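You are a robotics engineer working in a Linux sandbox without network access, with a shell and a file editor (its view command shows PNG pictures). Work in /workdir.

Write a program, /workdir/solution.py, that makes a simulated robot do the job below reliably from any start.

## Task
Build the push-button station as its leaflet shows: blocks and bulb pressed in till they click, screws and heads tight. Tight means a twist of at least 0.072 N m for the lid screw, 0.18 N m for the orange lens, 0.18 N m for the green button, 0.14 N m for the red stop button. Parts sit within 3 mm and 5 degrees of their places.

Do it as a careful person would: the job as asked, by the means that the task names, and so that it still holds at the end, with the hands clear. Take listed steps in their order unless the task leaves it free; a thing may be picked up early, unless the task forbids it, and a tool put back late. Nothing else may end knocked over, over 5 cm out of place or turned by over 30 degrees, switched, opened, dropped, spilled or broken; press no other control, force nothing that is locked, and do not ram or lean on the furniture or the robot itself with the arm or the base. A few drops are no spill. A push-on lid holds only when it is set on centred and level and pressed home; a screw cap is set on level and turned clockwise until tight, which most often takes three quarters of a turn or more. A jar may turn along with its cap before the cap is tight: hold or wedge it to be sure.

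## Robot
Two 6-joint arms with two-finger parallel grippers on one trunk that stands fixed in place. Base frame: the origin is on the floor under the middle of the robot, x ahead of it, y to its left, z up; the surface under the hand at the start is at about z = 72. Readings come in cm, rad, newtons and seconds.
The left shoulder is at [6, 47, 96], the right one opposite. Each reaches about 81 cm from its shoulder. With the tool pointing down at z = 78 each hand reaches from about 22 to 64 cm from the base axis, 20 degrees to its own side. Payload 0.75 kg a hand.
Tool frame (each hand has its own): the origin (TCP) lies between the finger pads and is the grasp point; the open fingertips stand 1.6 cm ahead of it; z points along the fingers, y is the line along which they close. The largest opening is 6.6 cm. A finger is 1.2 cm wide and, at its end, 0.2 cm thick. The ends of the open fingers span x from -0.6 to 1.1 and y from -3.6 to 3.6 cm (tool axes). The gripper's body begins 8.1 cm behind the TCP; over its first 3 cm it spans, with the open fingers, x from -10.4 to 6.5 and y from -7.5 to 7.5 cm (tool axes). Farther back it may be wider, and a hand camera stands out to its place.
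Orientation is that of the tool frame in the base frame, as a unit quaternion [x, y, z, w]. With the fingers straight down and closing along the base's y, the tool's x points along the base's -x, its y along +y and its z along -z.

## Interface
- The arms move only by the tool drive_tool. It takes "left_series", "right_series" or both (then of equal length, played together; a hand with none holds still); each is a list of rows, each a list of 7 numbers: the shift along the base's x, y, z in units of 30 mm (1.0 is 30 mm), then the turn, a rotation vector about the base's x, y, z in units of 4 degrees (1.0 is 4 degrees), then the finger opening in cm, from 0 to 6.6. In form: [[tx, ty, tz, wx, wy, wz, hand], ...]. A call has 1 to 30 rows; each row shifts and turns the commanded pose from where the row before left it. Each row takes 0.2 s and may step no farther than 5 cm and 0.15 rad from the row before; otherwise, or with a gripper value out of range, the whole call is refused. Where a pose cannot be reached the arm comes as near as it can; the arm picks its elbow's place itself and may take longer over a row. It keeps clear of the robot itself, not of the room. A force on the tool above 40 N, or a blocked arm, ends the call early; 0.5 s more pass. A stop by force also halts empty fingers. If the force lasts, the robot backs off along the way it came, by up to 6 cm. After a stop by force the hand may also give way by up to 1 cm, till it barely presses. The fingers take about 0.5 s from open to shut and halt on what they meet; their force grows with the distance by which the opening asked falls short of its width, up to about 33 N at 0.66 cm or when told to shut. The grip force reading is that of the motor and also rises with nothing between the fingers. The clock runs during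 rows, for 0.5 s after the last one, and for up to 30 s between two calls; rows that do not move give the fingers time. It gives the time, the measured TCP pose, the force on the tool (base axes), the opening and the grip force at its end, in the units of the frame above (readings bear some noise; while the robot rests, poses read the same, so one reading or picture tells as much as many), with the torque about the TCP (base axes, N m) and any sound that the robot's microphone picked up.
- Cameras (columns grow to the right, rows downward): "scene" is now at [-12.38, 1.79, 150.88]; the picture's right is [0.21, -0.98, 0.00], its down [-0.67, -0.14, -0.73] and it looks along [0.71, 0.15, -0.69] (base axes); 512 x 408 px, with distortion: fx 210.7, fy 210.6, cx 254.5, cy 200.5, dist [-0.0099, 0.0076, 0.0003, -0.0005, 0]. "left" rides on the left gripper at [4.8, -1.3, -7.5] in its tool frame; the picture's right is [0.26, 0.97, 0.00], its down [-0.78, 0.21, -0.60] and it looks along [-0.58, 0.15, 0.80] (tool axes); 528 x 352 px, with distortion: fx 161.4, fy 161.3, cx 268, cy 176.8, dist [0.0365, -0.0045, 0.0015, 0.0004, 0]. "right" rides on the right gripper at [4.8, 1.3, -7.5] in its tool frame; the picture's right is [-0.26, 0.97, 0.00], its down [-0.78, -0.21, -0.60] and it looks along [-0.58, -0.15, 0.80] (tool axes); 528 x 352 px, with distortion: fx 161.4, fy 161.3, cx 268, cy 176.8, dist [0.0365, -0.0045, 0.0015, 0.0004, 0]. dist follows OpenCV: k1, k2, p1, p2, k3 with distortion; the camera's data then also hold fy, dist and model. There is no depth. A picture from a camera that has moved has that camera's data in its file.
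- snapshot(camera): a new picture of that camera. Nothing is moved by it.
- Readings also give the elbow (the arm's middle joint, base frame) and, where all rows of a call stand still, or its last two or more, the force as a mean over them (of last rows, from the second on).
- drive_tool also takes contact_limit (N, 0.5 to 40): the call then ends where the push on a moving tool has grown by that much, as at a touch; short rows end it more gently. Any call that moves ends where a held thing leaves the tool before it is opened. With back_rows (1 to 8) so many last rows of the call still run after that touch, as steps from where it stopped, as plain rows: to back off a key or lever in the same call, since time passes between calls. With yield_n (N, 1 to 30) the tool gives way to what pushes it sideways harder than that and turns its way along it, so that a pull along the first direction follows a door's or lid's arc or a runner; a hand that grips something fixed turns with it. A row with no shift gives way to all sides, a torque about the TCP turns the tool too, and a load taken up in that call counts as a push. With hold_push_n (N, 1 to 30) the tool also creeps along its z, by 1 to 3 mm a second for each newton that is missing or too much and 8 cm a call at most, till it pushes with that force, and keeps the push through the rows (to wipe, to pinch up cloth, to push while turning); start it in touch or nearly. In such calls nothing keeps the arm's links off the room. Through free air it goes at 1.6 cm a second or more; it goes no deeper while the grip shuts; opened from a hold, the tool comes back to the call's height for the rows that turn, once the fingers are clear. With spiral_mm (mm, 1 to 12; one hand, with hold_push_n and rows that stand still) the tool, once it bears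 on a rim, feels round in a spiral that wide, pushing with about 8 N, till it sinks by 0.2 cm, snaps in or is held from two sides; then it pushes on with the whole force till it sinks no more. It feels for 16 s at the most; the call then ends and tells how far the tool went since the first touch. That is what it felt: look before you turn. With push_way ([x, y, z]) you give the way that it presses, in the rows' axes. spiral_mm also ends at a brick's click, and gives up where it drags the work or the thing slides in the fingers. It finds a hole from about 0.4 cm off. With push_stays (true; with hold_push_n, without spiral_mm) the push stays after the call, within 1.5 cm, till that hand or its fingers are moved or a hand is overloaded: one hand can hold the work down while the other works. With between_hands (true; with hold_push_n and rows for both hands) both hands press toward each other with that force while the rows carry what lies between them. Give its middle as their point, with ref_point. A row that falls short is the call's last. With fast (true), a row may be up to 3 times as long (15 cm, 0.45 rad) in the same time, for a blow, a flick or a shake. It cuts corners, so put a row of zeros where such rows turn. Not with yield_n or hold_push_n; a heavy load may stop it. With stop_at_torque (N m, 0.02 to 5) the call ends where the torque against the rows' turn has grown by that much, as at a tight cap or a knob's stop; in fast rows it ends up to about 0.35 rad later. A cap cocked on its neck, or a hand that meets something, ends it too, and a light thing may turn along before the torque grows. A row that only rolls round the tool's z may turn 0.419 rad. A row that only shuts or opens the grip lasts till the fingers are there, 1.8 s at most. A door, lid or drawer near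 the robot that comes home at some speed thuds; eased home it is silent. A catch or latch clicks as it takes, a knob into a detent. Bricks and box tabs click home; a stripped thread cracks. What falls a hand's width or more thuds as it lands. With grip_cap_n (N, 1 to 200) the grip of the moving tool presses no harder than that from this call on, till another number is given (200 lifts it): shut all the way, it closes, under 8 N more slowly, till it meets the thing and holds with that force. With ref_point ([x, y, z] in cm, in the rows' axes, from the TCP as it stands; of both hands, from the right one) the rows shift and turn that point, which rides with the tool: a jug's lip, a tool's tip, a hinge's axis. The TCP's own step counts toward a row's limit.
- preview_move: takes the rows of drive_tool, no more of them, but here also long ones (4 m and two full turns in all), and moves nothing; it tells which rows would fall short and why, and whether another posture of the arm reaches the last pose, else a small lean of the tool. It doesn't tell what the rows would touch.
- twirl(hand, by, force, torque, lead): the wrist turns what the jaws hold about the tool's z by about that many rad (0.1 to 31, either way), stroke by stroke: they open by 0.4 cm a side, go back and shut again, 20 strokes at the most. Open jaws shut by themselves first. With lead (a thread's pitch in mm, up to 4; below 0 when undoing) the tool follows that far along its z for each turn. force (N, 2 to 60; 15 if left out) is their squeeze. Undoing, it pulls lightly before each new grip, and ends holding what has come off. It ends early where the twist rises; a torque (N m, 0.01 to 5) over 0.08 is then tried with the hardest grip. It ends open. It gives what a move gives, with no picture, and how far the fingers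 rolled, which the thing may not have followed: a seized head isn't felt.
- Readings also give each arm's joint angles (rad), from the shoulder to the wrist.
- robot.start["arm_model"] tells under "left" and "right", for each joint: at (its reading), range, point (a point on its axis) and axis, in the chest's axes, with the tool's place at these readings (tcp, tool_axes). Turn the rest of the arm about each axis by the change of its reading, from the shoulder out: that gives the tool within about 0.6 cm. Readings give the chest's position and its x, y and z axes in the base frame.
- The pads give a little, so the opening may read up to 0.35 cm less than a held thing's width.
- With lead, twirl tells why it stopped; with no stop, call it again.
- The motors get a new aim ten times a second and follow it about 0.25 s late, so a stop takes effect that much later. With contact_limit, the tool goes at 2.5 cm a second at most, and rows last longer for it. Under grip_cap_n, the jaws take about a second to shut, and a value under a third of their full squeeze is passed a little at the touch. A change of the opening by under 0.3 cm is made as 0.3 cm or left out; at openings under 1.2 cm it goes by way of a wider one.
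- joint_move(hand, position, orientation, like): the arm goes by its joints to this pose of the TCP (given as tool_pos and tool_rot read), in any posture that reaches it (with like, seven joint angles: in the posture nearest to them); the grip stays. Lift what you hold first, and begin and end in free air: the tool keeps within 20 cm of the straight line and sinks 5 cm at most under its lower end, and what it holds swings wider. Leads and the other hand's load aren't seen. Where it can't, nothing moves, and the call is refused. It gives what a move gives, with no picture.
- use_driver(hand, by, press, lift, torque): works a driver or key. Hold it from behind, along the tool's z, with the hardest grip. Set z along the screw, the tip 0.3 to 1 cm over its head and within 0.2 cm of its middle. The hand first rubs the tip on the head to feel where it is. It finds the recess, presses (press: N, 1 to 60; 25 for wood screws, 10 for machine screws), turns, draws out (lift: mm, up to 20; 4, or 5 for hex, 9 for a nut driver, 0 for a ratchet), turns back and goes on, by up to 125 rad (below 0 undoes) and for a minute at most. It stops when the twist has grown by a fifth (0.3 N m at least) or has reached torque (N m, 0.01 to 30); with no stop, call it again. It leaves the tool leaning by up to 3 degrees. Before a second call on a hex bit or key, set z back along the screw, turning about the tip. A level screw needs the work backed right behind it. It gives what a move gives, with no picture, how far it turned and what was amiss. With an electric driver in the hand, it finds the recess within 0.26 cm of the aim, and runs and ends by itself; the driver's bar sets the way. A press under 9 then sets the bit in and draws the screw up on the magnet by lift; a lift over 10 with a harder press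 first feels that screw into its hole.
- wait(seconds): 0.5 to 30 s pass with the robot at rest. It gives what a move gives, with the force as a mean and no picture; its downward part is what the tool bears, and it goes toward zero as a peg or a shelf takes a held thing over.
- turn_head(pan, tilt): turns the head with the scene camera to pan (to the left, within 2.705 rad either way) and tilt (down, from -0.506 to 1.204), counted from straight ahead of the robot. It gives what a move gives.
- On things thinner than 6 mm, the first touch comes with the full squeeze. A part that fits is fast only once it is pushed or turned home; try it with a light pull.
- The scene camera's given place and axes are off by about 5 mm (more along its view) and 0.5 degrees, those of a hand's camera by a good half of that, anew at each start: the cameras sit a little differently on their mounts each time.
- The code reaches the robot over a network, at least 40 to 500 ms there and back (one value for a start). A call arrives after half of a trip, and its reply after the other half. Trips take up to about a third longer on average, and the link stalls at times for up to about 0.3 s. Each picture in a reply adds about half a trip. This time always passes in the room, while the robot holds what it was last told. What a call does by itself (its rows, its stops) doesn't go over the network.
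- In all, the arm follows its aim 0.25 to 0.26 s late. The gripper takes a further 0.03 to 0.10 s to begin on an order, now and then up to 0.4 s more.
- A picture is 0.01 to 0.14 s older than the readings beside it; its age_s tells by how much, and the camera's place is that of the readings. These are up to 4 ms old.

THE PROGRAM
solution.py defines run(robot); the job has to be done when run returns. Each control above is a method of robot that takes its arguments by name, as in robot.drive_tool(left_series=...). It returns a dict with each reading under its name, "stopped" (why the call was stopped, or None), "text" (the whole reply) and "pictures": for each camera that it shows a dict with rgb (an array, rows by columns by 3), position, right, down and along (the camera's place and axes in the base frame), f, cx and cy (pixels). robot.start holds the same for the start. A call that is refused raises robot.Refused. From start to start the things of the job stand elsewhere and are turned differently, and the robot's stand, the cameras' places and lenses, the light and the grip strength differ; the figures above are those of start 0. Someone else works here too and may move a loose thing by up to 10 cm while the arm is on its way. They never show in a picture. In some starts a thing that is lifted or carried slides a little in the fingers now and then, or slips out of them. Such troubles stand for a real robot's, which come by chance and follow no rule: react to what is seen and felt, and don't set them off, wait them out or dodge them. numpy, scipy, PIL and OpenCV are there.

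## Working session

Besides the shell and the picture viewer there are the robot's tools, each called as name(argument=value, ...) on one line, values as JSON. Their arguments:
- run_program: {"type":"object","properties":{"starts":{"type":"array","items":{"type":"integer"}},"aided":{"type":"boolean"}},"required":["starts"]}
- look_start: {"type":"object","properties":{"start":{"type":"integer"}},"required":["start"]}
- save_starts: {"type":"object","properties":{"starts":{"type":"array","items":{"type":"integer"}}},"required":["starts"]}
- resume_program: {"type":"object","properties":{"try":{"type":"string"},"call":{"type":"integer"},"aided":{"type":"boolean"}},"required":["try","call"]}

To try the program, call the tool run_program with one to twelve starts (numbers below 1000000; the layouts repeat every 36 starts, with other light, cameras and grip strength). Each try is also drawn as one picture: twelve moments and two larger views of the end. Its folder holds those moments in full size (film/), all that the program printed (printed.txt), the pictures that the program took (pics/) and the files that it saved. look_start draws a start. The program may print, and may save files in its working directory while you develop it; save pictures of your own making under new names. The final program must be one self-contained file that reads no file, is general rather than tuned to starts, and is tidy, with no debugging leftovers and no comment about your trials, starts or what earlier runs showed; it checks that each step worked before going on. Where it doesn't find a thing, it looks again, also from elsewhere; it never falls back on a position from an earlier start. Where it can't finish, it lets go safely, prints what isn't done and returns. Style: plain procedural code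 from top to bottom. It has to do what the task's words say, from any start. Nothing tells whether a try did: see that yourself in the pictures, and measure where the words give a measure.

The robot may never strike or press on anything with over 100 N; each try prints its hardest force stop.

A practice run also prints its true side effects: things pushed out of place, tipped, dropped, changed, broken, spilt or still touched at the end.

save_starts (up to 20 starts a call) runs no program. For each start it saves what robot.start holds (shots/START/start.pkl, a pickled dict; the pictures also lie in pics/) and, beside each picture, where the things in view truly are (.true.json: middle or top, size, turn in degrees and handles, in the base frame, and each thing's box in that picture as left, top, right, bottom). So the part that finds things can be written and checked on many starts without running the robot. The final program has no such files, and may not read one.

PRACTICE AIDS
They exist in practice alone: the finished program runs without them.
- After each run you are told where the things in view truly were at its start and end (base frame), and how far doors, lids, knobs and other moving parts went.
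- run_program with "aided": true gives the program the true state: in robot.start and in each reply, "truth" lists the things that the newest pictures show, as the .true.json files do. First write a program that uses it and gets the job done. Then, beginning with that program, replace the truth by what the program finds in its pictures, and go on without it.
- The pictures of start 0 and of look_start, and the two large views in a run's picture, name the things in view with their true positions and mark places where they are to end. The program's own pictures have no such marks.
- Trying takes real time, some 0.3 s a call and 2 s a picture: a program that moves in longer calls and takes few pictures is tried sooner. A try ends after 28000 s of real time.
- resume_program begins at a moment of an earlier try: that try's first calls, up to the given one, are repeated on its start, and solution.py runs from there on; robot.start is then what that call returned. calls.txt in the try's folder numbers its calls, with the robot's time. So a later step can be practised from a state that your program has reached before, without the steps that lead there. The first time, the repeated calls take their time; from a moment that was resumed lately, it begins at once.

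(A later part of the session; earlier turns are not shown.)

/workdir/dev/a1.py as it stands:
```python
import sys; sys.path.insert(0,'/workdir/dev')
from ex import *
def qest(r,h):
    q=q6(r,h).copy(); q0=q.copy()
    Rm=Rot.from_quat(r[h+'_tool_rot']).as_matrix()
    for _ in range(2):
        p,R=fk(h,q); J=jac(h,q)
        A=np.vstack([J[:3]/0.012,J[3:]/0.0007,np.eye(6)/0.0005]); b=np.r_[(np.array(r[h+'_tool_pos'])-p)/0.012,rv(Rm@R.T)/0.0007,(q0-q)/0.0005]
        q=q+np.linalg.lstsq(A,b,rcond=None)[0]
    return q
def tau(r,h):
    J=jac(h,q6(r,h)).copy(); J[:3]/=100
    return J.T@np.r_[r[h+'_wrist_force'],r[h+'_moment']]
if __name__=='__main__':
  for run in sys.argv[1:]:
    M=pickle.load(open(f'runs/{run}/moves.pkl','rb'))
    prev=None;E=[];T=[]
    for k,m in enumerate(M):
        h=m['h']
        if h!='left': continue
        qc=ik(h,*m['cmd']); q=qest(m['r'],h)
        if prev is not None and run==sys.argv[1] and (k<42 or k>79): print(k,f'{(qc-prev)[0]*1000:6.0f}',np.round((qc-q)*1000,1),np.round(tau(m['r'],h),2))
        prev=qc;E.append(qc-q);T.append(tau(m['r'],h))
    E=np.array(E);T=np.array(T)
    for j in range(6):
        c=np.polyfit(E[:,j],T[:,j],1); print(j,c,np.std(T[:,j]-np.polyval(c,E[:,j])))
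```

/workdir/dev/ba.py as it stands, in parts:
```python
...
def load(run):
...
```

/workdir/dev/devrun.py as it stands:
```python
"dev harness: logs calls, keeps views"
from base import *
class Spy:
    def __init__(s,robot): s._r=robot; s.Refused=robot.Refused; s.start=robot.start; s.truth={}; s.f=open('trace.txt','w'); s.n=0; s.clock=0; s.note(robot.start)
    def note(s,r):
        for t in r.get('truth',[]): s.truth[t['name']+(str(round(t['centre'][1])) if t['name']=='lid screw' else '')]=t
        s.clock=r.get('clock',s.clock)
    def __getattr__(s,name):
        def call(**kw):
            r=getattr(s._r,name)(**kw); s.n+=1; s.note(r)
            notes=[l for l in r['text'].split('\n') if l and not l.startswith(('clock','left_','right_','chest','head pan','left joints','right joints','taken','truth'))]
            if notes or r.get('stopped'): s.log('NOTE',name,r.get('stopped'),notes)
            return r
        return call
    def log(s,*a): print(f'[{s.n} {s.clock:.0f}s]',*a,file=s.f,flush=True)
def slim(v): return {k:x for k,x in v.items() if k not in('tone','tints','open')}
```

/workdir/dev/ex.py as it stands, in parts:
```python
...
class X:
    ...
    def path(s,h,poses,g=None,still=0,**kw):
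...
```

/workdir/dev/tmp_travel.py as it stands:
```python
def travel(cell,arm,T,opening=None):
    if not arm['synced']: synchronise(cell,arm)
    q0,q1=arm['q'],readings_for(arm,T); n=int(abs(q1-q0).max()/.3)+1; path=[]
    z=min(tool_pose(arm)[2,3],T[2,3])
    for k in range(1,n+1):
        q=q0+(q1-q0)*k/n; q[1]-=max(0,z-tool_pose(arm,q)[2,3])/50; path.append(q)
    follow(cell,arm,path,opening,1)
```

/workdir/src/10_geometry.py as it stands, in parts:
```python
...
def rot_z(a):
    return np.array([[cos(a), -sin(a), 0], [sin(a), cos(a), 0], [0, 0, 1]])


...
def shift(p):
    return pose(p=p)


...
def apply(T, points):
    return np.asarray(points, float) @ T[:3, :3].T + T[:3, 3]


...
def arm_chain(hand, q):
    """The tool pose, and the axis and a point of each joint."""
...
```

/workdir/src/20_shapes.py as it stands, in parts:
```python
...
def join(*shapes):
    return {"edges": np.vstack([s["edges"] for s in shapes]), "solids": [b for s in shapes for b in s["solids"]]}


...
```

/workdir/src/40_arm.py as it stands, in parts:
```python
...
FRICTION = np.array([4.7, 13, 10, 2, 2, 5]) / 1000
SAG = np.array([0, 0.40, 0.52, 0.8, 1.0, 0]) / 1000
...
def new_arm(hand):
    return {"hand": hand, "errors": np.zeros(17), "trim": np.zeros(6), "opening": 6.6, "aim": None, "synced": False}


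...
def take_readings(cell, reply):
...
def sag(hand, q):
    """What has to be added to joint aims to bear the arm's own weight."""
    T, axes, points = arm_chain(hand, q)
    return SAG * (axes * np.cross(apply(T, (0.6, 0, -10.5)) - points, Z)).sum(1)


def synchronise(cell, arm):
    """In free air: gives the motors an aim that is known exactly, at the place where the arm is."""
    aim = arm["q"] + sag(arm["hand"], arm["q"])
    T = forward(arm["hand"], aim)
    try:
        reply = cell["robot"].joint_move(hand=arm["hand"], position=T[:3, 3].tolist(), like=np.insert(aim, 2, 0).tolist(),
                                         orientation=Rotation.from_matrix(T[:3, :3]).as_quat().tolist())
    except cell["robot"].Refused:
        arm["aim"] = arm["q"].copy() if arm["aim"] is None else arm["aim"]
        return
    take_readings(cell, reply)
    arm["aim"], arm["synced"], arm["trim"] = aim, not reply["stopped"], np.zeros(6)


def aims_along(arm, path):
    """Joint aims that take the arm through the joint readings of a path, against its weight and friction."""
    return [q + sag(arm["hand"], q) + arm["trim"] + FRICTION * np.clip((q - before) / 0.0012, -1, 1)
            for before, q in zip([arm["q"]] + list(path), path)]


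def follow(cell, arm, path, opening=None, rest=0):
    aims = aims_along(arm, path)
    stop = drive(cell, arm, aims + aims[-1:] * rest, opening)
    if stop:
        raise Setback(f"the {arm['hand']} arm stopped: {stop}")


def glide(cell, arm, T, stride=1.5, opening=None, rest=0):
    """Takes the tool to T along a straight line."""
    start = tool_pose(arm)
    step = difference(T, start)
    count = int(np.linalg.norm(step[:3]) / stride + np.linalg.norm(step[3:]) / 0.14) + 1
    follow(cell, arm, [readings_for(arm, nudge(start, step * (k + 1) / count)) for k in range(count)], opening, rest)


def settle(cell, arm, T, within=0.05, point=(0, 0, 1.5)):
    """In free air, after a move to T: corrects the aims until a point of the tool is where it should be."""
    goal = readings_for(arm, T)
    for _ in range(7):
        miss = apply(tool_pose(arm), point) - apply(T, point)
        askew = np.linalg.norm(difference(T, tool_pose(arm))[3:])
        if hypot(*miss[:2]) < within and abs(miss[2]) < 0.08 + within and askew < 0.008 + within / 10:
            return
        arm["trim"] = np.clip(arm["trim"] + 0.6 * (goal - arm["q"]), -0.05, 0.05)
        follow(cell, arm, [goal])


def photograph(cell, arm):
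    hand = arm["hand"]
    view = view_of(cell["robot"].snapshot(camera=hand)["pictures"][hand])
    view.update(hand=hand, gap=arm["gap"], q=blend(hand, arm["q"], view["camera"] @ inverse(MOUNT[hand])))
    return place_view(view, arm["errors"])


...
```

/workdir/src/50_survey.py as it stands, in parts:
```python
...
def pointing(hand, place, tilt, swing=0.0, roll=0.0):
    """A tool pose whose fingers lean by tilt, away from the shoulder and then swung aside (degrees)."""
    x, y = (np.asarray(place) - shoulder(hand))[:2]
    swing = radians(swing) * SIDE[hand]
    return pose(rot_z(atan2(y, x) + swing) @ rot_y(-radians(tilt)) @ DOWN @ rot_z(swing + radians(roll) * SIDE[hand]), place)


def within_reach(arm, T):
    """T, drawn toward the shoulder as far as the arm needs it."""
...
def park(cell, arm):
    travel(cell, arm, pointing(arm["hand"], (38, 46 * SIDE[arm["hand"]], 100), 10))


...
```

```bash
cd /workdir; cat runs/010_start5/trace.txt | cut -c1-200; grep -h -E "found|NOTE" runs/010_*/trace.txt | cut -c1-200
```

```text
[6 8s] [50.958 -4.907 72.9  ] [46.645 -4.848 72.907]
[33 52s] left [ 1.534  0.365  0.235 -0.002  0.004 -0.001  0.004 -0.001  0.018  0.024 -0.03  -0.142 -0.016  0.149 -0.001 -0.007  0.002]
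[60 96s] right [ 0.849  0.414  0.06  -0.001  0.009 -0.025 -0.01   0.004  0.052  0.023 -0.046 -0.307  0.314  0.332  0.    -0.002  0.   ]
[60 96s] found 0.7620237606196991 [49.895 -4.911 72.9  ] [45.863 -4.878 72.907] 7.146617319000001
[60 96s] left [-0.059  0.13   0.1   -0.001 -0.004 -0.006  0.007 -0.     0.014  0.019 -0.027 -0.142 -0.016  0.149 -0.001 -0.007  0.002]
[60 96s] right [ 0.082 -0.139  0.042  0.005 -0.004 -0.012  0.006  0.002  0.047  0.017 -0.039 -0.307  0.314  0.332  0.    -0.002  0.   ]
[67 110s] settle [-0.003 -0.108  0.027] 4 [ 0.039  0.013 -0.003] [ 0.094 -0.017  0.091] [-2. -6.  7. -2. -8.  1.]
[77 121s] settle [0.063 0.083 0.275] 7 [ 0.08  -0.087  0.206] [-0.076 -0.072 -0.025] [ 1. -0.  9.  1. -3. -3.]
[87 132s] settle [ 0.123  0.017 -0.13 ] 7 [0.13  0.029 0.11 ] [0.022 0.143 0.153] [ 3. -8. 20.  2. -9.  0.]
[97 142s] settle [-0.47   0.113 -0.261] 7 [ 0.081 -0.058  0.087] [0.026 0.042 0.273] [-3. -7.  6.  8. -2. -7.]
[103 150s] settle [ 0.117 -0.084  0.203] 3 [0.025 0.02  0.013] [0.022 0.023 0.253] [ 2. -4.  7. -1. -1.  7.]
[113 161s] settle [-0.367  0.06  -0.041] 7 [-0.104  0.057 -0.123] [-0.073  0.086 -0.193] [ -2.  -1.   8. -10.  -4.   6.]
[123 173s] settle [-0.061  0.083  0.03 ] 7 [0.107 0.005 0.012] [ 0.036  0.044 -0.021] [-5. -0.  7. -0. -2. -1.]
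[133 184s] settle [ 0.166  0.155 -0.11 ] 7 [-0.107  0.002 -0.132] [-0.1   -0.095  0.026] [  1.  -3.  15. -22.  -4.  25.]
[60 98s] found 0.7138586036699903 [50.469  0.124 72.9  ] [46.44   0.14  72.897] 6.907449078
[60 100s] found 0.7560607932350469 [50.052 -5.389 72.9  ] [46.032 -5.322 72.905] 7.220546426
[60 95s] found 0.7334283494929182 [45.271  4.769 72.9  ] [41.251  4.804 72.906] 6.905669457
[60 104s] found 0.7794827676834856 [45.662 -4.215 72.9  ] [41.633 -4.267 72.907] 7.333046889
[60 107s] found 0.7677641153374076 [50.182 -0.126 72.9  ] [46.164 -0.129 72.896] 7.244567786
[60 96s] found 0.7620237606196991 [49.895 -4.911 72.9  ] [45.863 -4.878 72.907] 7.146617319000001
```

```bash
cd /workdir/dev && cat > /tmp/t.py <<'E'
import sys; sys.path.insert(0,'/workdir/dev')
from a1 import *
M=[m for m in pickle.load(open('/workdir/runs/006_start7/moves.pkl','rb')) if m['h']=='left']
A=np.array([ik('left',*m['cmd']) for m in M])*1000; Q=np.array([qest(m['r'],'left') for m in M])*1000
dA=np.diff(A,axis=0); dQ=np.diff(Q,axis=0); print(len(A))
for j in range(6):
    k=np.flatnonzero((abs(dA[:,j])>.1)&((abs(dA)>.1).sum(1)==1))
    print('J',j+1,'cmd',' '.join(f'{x:4.0f}' for x in dA[k,j]))
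    for i in range(6):
        if len(k) and abs(dQ[k,i]).max()>1.5: print('   ->',i+1,' '.join(f'{x:4.1f}' for x in dQ[k,i]))
k=np.flatnonzero((abs(dA)>.1).sum(1)>1)[:44]
print(' '.join(f'{x:4.0f}' for x in dA[k,0]))
for i in range(6): print(' '.join(f'{x:4.0f}' for x in dQ[k,i]))
E
python /tmp/t.py
```

```text
90
J 1 cmd 
J 2 cmd 
J 3 cmd 
J 4 cmd 
J 5 cmd 
J 6 cmd 
   3    3    3    3    3    3    3    3    3    3   -3   -3   -3   -3   -3   -3   -3   -3   -3   -3   -3   -3   -3   -3   10   10   10   10  -10  -10  -10  -10   30  -30   60  -60  -82    3    3    3    3    3    3    3
   3    1    3    3    6    2    4    1    5    3    0    0   -2   -1   -6   -2   -2   -4   -2   -4   -3   -4   -1   -4    1   10    9   12   -1  -15   -7  -11   26  -28   58  -57  -74   -0    0    4    0    7    0    5
   5    2    5    2    4    7   -0    4    1    1    3    0   -0    0    0   -0   -0    0   -0   -3   -1   -2   -5   -0   -1   -0    3    5    2    0   -2  -10    0   -1   26  -25 -386   -0    0    0    0    0   -1    0
  -1   -0    1    0   -0    0    5    0    4    7    1   -2   -0   -3   -5    0   -1   -7   -1   -1   -8   -3   -1   -5    1    6    7   19    0  -11   -7  -10   14  -13   49  -50  695    3    6    2    2    3    7    0
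   2   14    2    6    0    6    9    7    4    3   -3   -5   -0  -12   -1   -3  -11   -5   -7   -2   -7   -2  -13   -2    9   23   18   19  -14  -16  -17  -21   45  -38   97 -101  -24   -1    8    6    7    4    7    3
   5    0   12    4    5    9    0   10    4    5    3   -7  -10   -4   -1  -11   -6   -4   -9   -5   -5   -4  -12    0   12   17   24   14   -7  -19  -26  -22   57  -53  109 -109   44    6    8    3    7    9   -2    8
  -1    2    1    9   14    7    1    9    7    5    5   -3  -11   -5   -5  -11   -5   -2   -8  -11   -1  -11   -0  -12   15   20   20   24  -13  -27  -20  -12   52  -59  119 -119  735   13    2   11    4   12   -0   11
```

```bash
cd /workdir && python - <<'E'
s=open('src/40_arm.py').read()
i=s.index('def aims_along'); j=s.index('def follow')
s=s[:i]+'''def aims_along(arm, path):
    """Joint aims that take the arm through the joint readings of a path, against its weight and friction."""
    aims = []
    for q in path:
        arm["slide"], arm["goal"] = np.clip(arm["slide"] + (q - arm["goal"]) / 0.002, -1, 1), q
        aims.append(q + sag(arm["hand"], q) + arm["trim"] + FRICTION * arm["slide"])
    return aims


'''+s[j:]
i=s.index('def settle'); j=s.index('def photograph')
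s=s[:i]+'''def correct(arm, point=(0, 0, 1.5)):
    """In free air: learns from where the arm has come to rest. Returns by how much a point of the tool is off.

    Joints that are clearly off are put right one by one; the rest is left to the joints that move most easily.
    """
    T, axes, points = arm_chain(arm["hand"], arm["q"])
    levers, error = np.cross(axes, apply(T, point) - points).T, arm["goal"] - arm["q"]
    clear = np.abs(error) > SLACK
    turned = clear & (arm["slide"] * np.sign(error) < 0.5)
    arm["slide"] = np.where(clear, np.sign(error), arm["slide"])
    rest = EASE * (np.linalg.pinv(levers * EASE) @ levers @ (error * ~clear))
    arm["trim"] = np.clip(arm["trim"] + 0.7 * error * (clear & ~turned) + GAIN * rest, -0.05, 0.05)
    return -levers @ error


'''+s[j:]
s=s.replace('SAG = ','SLACK = np.array([1.2, 6, 6, 8, 14, 8]) / 1000\nEASE = np.array([0.5, 0.5, 0.1, 0.5, 1.0, 0.1])\nGAIN = 0.5\nSAG = ')
s=s.replace('''    aim = arm["q"] + sag(arm["hand"], arm["q"])
''','''    aim = arm["q"] + sag(arm["hand"], arm["q"])
    arm["goal"] = arm["q"].copy()
''').replace('"trim": np.zeros(6), "opening": 6.6, "aim": None, "synced": False}','"trim": np.zeros(6), "slide": np.zeros(6), "opening": 6.6,\n            "aim": None, "synced": False}')
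open('src/40_arm.py','w').write(s)
E
cat > solution.py <<'E'
import sys; sys.path.insert(0,'/workdir/dev')
import base; exec(open('/workdir/dev/tmp_travel.py').read(),base.__dict__)
from devrun import *
def run(robot):
    robot=Spy(robot); log=[]
    cell={"robot":robot,"arms":{h:new_arm(h) for h in SIDE},"poses":{},"clicks":0}
    take_readings(cell,robot.start)
    for arm in cell['arms'].values(): park(cell,arm)
    arm=cell['arms']['left']
    for var,(gain,ease,slack) in enumerate([(0,[1]*6,[1.2,6,6,8,14,8]),(.5,[.5,.5,.1,.5,1,.1],[1.2,6,6,8,14,8]),(.5,[1,1,1,.1,.1,.1],[1.2,4,4,10,20,10])]):
      base.GAIN=gain; base.EASE=np.array(ease); base.SLACK=np.array(slack)/1000; rng=np.random.default_rng(0)
      for k in range(10):
        T=within_reach(arm,pointing('left',(rng.uniform(35,55),rng.uniform(0,20),82),rng.uniform(0,45)*(k%2),rng.uniform(-40,40),rng.uniform(-90,90)))
        arm['trim']*=0; base.travel(cell,arm,shift(5*Z)@T); log.append((var,k,-1,arm['aim'],arm['q'],arm['goal'],arm['slide'],np.zeros(3)))
        for i,z in enumerate((3,2.4,1.9,1.5,1.2,.9,.6,.3,0)):
            glide(cell,arm,shift(z*Z)@T); sl=arm['slide']; log.append((var,k,i,arm['aim'],arm['q'],arm['goal'],sl,correct(arm)))
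    pickle.dump(log,open('log.pkl','wb'))
E
cat > dev/a5.py <<'E'
from base import *
L=pickle.load(open(sorted(glob.glob('/workdir/runs/*/log.pkl'))[-1],'rb')); np.set_printoptions(precision=1)
for var in sorted({l[0] for l in L}):
    E=np.array([rot_z(l[4][0])@l[7]*10 for l in L if l[0]==var and l[2]>=0]).reshape(10,-1,3); print(var,'rms per step'); print(np.sqrt((E**2).mean(0)).T)
    if var==1: print(E[:,:,0])
lag=np.array([l[3]-l[4] for l in L])*1000; sl=np.array([l[6] for l in L]); base_=np.array([sag('left',l[4])/np.maximum(SAG,1e-9) for l in L]); first=np.array([l[2]<0 for l in L])
for j in range(6):
    A=np.c_[sl[:,j],base_[:,j],np.ones(len(L)),sl[:,j]*first]; c=np.linalg.lstsq(A,lag[:,j],rcond=None)[0]; print(j,c.round(3).tolist(),np.std(lag[:,j]-A@c).round(2))
E
```

```text
(no output)
```

run_program(starts=[5], aided=true)

```text
start 5: the program ran to its end; ended at 328 s after 304 calls; force stops 0; side effects: none; picture: runs/011_start5/film.png
truly, at the start (base frame, cm): station lid middle [38.8, -5.0, 74.8], turned -90.0 degrees; white legend plate middle [57.1, 36.5, 72.4], turned -85.0 degrees; black legend plate middle [34.8, 8.4, 73.3], turned 160.0 degrees; red legend plate middle [44.4, 32.3, 73.2], turned 88.0 degrees; white lamp block middle [40.2, -20.4, 73.8], turned 157.0 degrees; green switch block middle [64.4, 14.2, 73.4], turned -9.0 degrees; red switch block middle [62.5, 28.3, 73.8], turned 17.0 degrees; pilot bulb middle [51.1, 8.7, 73.5], turned -103.0 degrees; lid screw middle [47.3, -21.8, 74.9], turned -90.0 degrees; lid screw middle [47.3, -26.2, 74.9], turned -90.0 degrees; orange lens middle [43.9, -49.8, 73.4], turned 180.0 degrees; green button middle [34.9, -19.7, 73.8], turned -53.0 degrees;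 red stop button middle [33.2, -40.0, 74.3], turned -165.0 degrees; red screwdriver middle [55.3, -29.5, 74.4], turned 90.0 degrees; button kit board middle [46.3, -5.0, 73.6], turned -90.0 degrees; station case middle [50.3, -5.0, 74.8], turned -90.0 degrees
truly, at the end (base frame, cm): station lid middle [38.8, -5.0, 74.8], turned -90.0 degrees; white legend plate middle [57.1, 36.5, 72.4], turned -85.0 degrees; black legend plate middle [34.8, 8.4, 73.3], turned 160.0 degrees; red legend plate middle [44.4, 32.3, 73.2], turned 88.0 degrees; white lamp block middle [40.2, -20.4, 73.8], turned 157.0 degrees; green switch block middle [64.4, 14.2, 73.4], turned -9.0 degrees; red switch block middle [62.5, 28.3, 73.8], turned 17.0 degrees; pilot bulb middle [51.1, 8.7, 73.5], turned -103.0 degrees; lid screw middle [47.3, -21.8, 74.9], turned -90.0 degrees; lid screw middle [47.3, -26.2, 74.9], turned -90.0 degrees; orange lens middle [43.9, -49.8, 73.4], turned 180.0 degrees; green button middle [34.9, -19.7, 73.8], turned -53.0 degrees; red stop button middle [33.2, -40.0, 74.3], turned -165.0 degrees; station case middle [50.3, -5.0, 74.8], turned -90.0 degrees; button kit board middle [46.3, -5.0, 73.6], turned -90.0 degrees; button station leaflet middle [81.0, -14.9, 85.3], turned -107.0 degrees
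```

```bash
cd /workdir/dev && python a5.py
```

```text
0 rms per step
[[1.3 1.6 1.5 1.8 1.3 1.5 2.  1.5 2. ]
 [1.6 1.2 0.7 0.6 0.5 0.8 1.  0.9 0.9]
 [2.  2.6 3.1 3.  2.9 3.2 3.9 3.9 3.9]]
1 rms per step
[[0.9 1.7 2.3 3.7 2.9 3.1 2.5 2.9 2.9]
 [1.4 1.3 0.6 0.7 0.5 0.6 0.5 0.9 0.8]
 [2.2 2.3 2.8 5.2 4.6 4.3 3.2 3.9 3.8]]
[[ 0.5 -0.5 -2.2 -5.6 -5.8 -7.1 -5.9 -7.8 -7. ]
 [ 0.4  0.3 -1.2 -2.5 -1.4 -0.8 -0.7 -1.9  0.7]
 [-0.2  0.6 -0.5 -0.8 -1.7 -1.3 -2.9 -3.5 -4.8]
 [-0.4 -0.7  0.2  0.9 -0.4 -0.2  0.4 -0.8 -1. ]
 [ 0.1 -1.7 -0.2 -0.1  0.1 -0.9 -0.6 -1.   1.3]
 [ 0.3 -0.3 -0.7 -0.3 -0.4  0.1 -0.1 -0.6 -0.6]
 [-2.1 -4.5 -6.4 -8.9 -6.7 -5.3 -2.7 -1.1 -0.4]
 [-0.9  0.1  0.8 -0.2 -0.5 -0.6 -0.2 -0.3  1.6]
 [ 1.1 -0.8 -0.1 -1.1 -1.4 -2.5  0.5 -1.  -0.6]
 [-0.8 -2.  -1.9 -4.6 -0.7 -3.3 -3.  -1.5 -2.7]]
2 rms per step
[[1.1 1.4 3.  3.9 4.5 4.9 6.2 5.9 6.2]
 [1.4 1.1 0.6 0.6 0.7 0.7 0.7 1.2 0.8]
 [2.4 1.7 4.  5.2 4.9 5.2 7.  6.6 7.4]]
0 [5.358, 0.0, -0.937, -0.88] 2.4
1 [12.935, 0.191, -6.681, 1.277] 5.18
2 [5.244, 1.194, 17.461, 6.045] 9.88
3 [1.868, 0.199, 0.015, 0.02] 7.26
4 [0.218, 0.93, 1.507, 3.394] 6.47
5 [3.96, 0.0, -1.149, -0.172] 7.39
```

```bash
cd /workdir; ls -la . src dev; wc -l src/*.py; cat src/00_head.py src/10_geometry.py src/20_shapes.py
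```

```text
.:
total 44
drwxr-xr-x 10 agent agent 4096 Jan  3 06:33 .
drwxr-xr-x 22 root  root  4096 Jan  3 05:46 ..
drwxr-xr-x  3 agent agent 4096 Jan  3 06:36 dev
drwxr-xr-x  2 agent agent 4096 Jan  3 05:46 pics
drwxr-xr-x 22 agent agent 4096 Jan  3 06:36 runs
drwxr-xr-x 42 agent agent 4096 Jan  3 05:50 shots
-rw-r--r--  1 agent agent 1204 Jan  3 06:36 solution.py
drwxr-xr-x  2 agent agent 4096 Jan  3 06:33 src
drwxr-xr-x  2 agent agent 4096 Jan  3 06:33 src_old
drwxr-xr-x  3 agent agent 4096 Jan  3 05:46 start0
drwxr-xr-x  2 agent agent 4096 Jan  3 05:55 v

dev:
total 128
drwxr-xr-x  3 agent agent 4096 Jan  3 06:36 .
drwxr-xr-x 10 agent agent 4096 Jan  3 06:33 ..
drwxr-xr-x  2 agent agent 4096 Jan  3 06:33 __pycache__
-rw-r--r--  1 agent agent 1137 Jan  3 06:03 a1.py
-rw-r--r--  1 agent agent  620 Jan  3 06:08 a2.py
-rw-r--r--  1 agent agent  394 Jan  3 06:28 a3.py
-rw-r--r--  1 agent agent  584 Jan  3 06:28 a4.py
-rw-r--r--  1 agent agent  717 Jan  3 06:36 a5.py
-rw-r--r--  1 agent agent 6937 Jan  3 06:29 ba.py
-rw-r--r--  1 agent agent 2019 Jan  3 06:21 base.py
-rw-r--r--  1 agent agent 1153 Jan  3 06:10 c1.py
-rw-r--r--  1 agent agent  973 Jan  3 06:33 devrun.py
-rw-r--r--  1 agent agent 2550 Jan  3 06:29 dims2.json
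-rw-r--r--  1 agent agent 3128 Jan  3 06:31 dims_new.json
-rw-r--r--  1 agent agent 2750 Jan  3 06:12 e1.py
-rw-r--r--  1 agent agent 2830 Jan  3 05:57 ex.py
-rw-r--r--  1 agent agent  305 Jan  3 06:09 f1.py
-rw-r--r--  1 agent agent 3091 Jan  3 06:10 f2.py
-rw-r--r--  1 agent agent 2436 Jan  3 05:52 kin.py
-rw-r--r--  1 agent agent 2737 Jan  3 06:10 mdl.py
-rw-r--r--  1 agent agent  675 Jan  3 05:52 mont.py
-rw-r--r--  1 agent agent  784 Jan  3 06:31 ov.py
-rw-r--r--  1 agent agent 1044 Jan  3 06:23 rs.py
-rw-r--r--  1 agent agent 1426 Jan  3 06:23 rs2.py
-rw-r--r--  1 agent agent 1018 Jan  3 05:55 show.py
-rw-r--r--  1 agent agent 4866 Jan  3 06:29 shp.py
-rw-r--r--  1 agent agent  346 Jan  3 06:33 tmp_travel.py
-rw-r--r--  1 agent agent  498 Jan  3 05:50 tr.py
-rw-r--r--  1 agent agent  736 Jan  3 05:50 tr2.py
-rw-r--r--  1 agent agent  348 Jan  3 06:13 z1.py

src:
total 52
drwxr-xr-x  2 agent agent 4096 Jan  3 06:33 .
drwxr-xr-x 10 agent agent 4096 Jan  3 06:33 ..
-rw-r--r--  1 agent agent  296 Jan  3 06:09 00_head.py
-rw-r--r--  1 agent agent 3662 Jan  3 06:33 10_geometry.py
-rw-r--r--  1 agent agent 3750 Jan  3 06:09 20_shapes.py
-rw-r--r--  1 agent agent 4427 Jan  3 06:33 25_kit.py
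-rw-r--r--  1 agent agent 8061 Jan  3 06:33 30_vision.py
-rw-r--r--  1 agent agent 7296 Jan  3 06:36 40_arm.py
-rw-r--r--  1 agent agent 7936 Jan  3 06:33 50_survey.py
    8 src/00_head.py
  110 src/10_geometry.py
   81 src/20_shapes.py
   71 src/25_kit.py
  152 src/30_vision.py
  165 src/40_arm.py
  147 src/50_survey.py
  734 total
"""Builds the push-button station: blocks, bulb, lid, screws, legend plates and heads, in the leaflet's order."""

from math import acos, atan2, cos, degrees, hypot, pi, radians, sin

import cv2
import numpy as np
from scipy.spatial import ConvexHull
from scipy.spatial.transform import Rotation
# ---------------------------------------------------------------- poses and arm geometry

X, Y, Z = np.eye(3)
DOWN = np.diag([-1.0, 1.0, -1.0])
SIDE = {"left": 1.0, "right": -1.0}
UPPER_ARM, FOREARM, HAND = np.array([5.955, 0.0, 30.0]), 30.0, 19.975
JOINT_LOW = np.array([-3.054, -1.815, 0.035, -3.054, -1.832, -3.054])
JOINT_HIGH = np.array([3.054, 1.2217, 3.106, 3.054, 2.199, 3.054])


def unit(v):
    return np.asarray(v, float) / (np.linalg.norm(v, axis=-1, keepdims=True) + 1e-12)


def rot_x(a):
    return np.array([[1, 0, 0], [0, cos(a), -sin(a)], [0, sin(a), cos(a)]])


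def rot_y(a):
    return np.array([[cos(a), 0, sin(a)], [0, 1, 0], [-sin(a), 0, cos(a)]])


def rot_z(a):
    return np.array([[cos(a), -sin(a), 0], [sin(a), cos(a), 0], [0, 0, 1]])


def rot(vector):
    return cv2.Rodrigues(np.asarray(vector, float))[0]


def rot_vector(R):
    return Rotation.from_matrix(R).as_rotvec()


def pose(R=np.eye(3), p=(0, 0, 0)):
    T = np.eye(4)
    T[:3, :3], T[:3, 3] = R, p
    return T


def shift(p):
    return pose(p=p)


def standing(x, y, z, yaw=0.0):
    return pose(rot_z(yaw), (x, y, z))


def yaw_of(T):
    return atan2(T[1, 0], T[0, 0])


def inverse(T):
    return pose(T[:3, :3].T, -T[:3, :3].T @ T[:3, 3])


def apply(T, points):
    return np.asarray(points, float) @ T[:3, :3].T + T[:3, 3]


def nudge(T, step):
    """T shifted by step[:3] and turned about its own origin by step[3:]."""
    return pose(rot(step[3:]) @ T[:3, :3], T[:3, 3] + step[:3])


def difference(A, B):
    """The step that nudges B onto A."""
    return np.r_[A[:3, 3] - B[:3, 3], rot_vector(A[:3, :3] @ B[:3, :3].T)]


def shoulder(hand):
    return np.array([6.0, 47.0 * SIDE[hand], 96.0])


def arm_chain(hand, q):
    """The tool pose, and the axis and a point of each joint."""
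    way = -SIDE[hand]
    waist = rot_z(way * q[0])
    elbow = shoulder(hand) + waist @ rot_y(q[1]) @ UPPER_ARM
    forearm = waist @ rot_y(q[1] + q[2]) @ rot_z(way * q[3])
    wrist = elbow + FOREARM * forearm[:, 2]
    tool = forearm @ rot_y(q[4]) @ rot_z(way * q[5])
    axes = [way * Z, waist[:, 1], waist[:, 1], way * forearm[:, 2], forearm[:, 1], way * tool[:, 2]]
    points = [shoulder(hand), shoulder(hand), elbow, wrist, wrist, wrist]
    return pose(tool, wrist + HAND * tool[:, 2]), np.array(axes), np.array(points)


def forward(hand, q):
    return arm_chain(hand, q)[0]


def jacobian(hand, q):
    T, axes, points = arm_chain(hand, q)
    return np.vstack([np.cross(axes, T[:3, 3] - points).T, axes.T])


def joints_for(hand, T):
    """Joint angles (elbow up, wrist bent down) for one or many tool poses; beyond reach the arm is straight."""
    way, upper, bend = -SIDE[hand], hypot(UPPER_ARM[0], UPPER_ARM[2]), atan2(UPPER_ARM[0], UPPER_ARM[2])
    x, y, z = np.moveaxis(T[..., :3, 3] - HAND * T[..., :3, 2] - shoulder(hand), -1, 0)
    fold = np.arccos(np.clip((x * x + y * y + z * z - upper ** 2 - FOREARM ** 2) / (2 * upper * FOREARM), -1, 1))
    heading = np.arctan2(y, x)
    lean = np.arctan2(np.hypot(x, y), z) - np.arctan2(FOREARM * np.sin(fold), upper + FOREARM * np.cos(fold))
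    cos_h, sin_h, cos_p, sin_p = (f(a)[..., None] for a in (heading, lean + fold) for f in (np.cos, np.sin))
    outward = cos_h * T[..., 0, :3] + sin_h * T[..., 1, :3]
    under = cos_p * outward - sin_p * T[..., 2, :3]
    aside = cos_h * T[..., 1, :3] - sin_h * T[..., 0, :3]
    along = sin_p * outward + cos_p * T[..., 2, :3]
    return np.stack([way * heading, lean - bend, fold + bend, way * np.arctan2(aside[..., 2], under[..., 2]),
                     np.arccos(along[..., 2].clip(-1, 1)), way * np.arctan2(along[..., 1], -along[..., 0])], axis=-1)
# ---------------------------------------------------------------- shapes
# A shape has "edges" (rows of point, direction, the two face normals, sharpness and length)
# and "solids" (convex bodies, as their corners and their face planes).

def edge_rows(a, b, normal_1, normal_2, sharp, spacing):
    a, b = np.asarray(a, float), np.asarray(b, float)
    length = np.linalg.norm(b - a)
    count = max(1, round(length / spacing))
    points = a + np.outer((np.arange(count) + 0.5) / count, b - a)
    return np.c_[points, np.tile(np.r_[unit(b - a), normal_1, normal_2, sharp, length / count], (count, 1))]


def join(*shapes):
    return {"edges": np.vstack([s["edges"] for s in shapes]), "solids": [b for s in shapes for b in s["solids"]]}


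def moved(shape, T):
    edges, R = shape["edges"].copy(), T[:3, :3]
    edges[:, :12] = (edges[:, :12].reshape(-1, 3) @ R.T).reshape(-1, 12)
    edges[:, :3] += T[:3, 3]
    back = inverse(T)
    return {"edges": edges, "solids": [(apply(T, corners), planes @ back) for corners, planes in shape["solids"]]}


def hull(corners):
    """A convex body without edges: it only hides things and stands in the way."""
    found = ConvexHull(corners)
    planes = np.unique(found.equations.round(5), axis=0)
    return {"edges": np.zeros((0, 14)), "solids": [(found.points[found.vertices], planes)]}


def filler(xs, ys, zs):
    return hull([(x, y, z) for x in xs for y in ys for z in zs])


def rectangle(xs, ys):
    return [(xs[0], ys[0]), (xs[1], ys[0]), (xs[1], ys[1]), (xs[0], ys[1])]


def circle(x, y, radius, count=24):
    return [(x + radius * cos(2 * pi * k / count), y + radius * sin(2 * pi * k / count)) for k in range(count)]


def marking(outline, z, spacing=0.3, closed=True):
    """A line that is seen from above."""
    pairs = zip(outline, outline[1:] + outline[:1] * closed)
    return {"edges": np.vstack([edge_rows((*a, z), (*b, z), Z, Z, 1, spacing) for a, b in pairs]), "solids": []}


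def prism(outline, zs, spacing=0.25):
    """The edges of an upright body with an anticlockwise outline."""
    points = np.c_[outline, np.zeros(len(outline))]
    following = np.roll(points, -1, axis=0)
    normals = unit(np.cross(following - points, Z))
    rows = []
    for k, (a, b) in enumerate(zip(points, following)):
        rows += [edge_rows(a + zs[0] * Z, b + zs[0] * Z, normals[k], -Z, 1, spacing),
                 edge_rows(a + zs[1] * Z, b + zs[1] * Z, normals[k], Z, 1, spacing),
                 edge_rows(a + zs[0] * Z, a + zs[1] * Z, normals[k], normals[k - 1], 1, spacing)]
    return {"edges": np.vstack(rows), "solids": []}


def box(xs, ys, zs, spacing=0.25):
    return join(prism(rectangle(xs, ys), zs, spacing), filler(xs, ys, zs))


def lathe(profile, sharp=(), count=32, spacing=0.15):
    """A convex turned body from (radius, z) pairs, bottom to top; sharp lists the rims that show as lines."""
    profile = np.array(profile, float)
    steps = np.diff(profile, axis=0)
    slopes = np.vstack([[0, -1], unit(np.c_[steps[:, 1], -steps[:, 0]]), [0, 1]])
    half = pi / count
    ahead, behind = rot_z(half), rot_z(-half)
    points = np.c_[profile[:, 0] * (1 + half ** 2 / 3), 0 * profile[:, 0], profile[:, 1]]
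    normals = np.c_[slopes[:, 0], 0 * slopes[:, 0], slopes[:, 1]]
    rows = [edge_rows(behind @ p, ahead @ p, normals[k], normals[k + 1], k in sharp, 9) for k, p in enumerate(points)]
    rows += [edge_rows(ahead @ a, ahead @ b, n, ahead @ ahead @ n, 0, spacing)
             for a, b, n in zip(points, points[1:], normals[1:])]
    wedge = {"edges": np.vstack(rows), "solids": []}
    body = hull([(*xy, z) for radius, z in profile for xy in circle(0, 0, radius, 12)])
    return join(body, *[moved(wedge, pose(rot_z(2 * half * k))) for k in range(count)])
```

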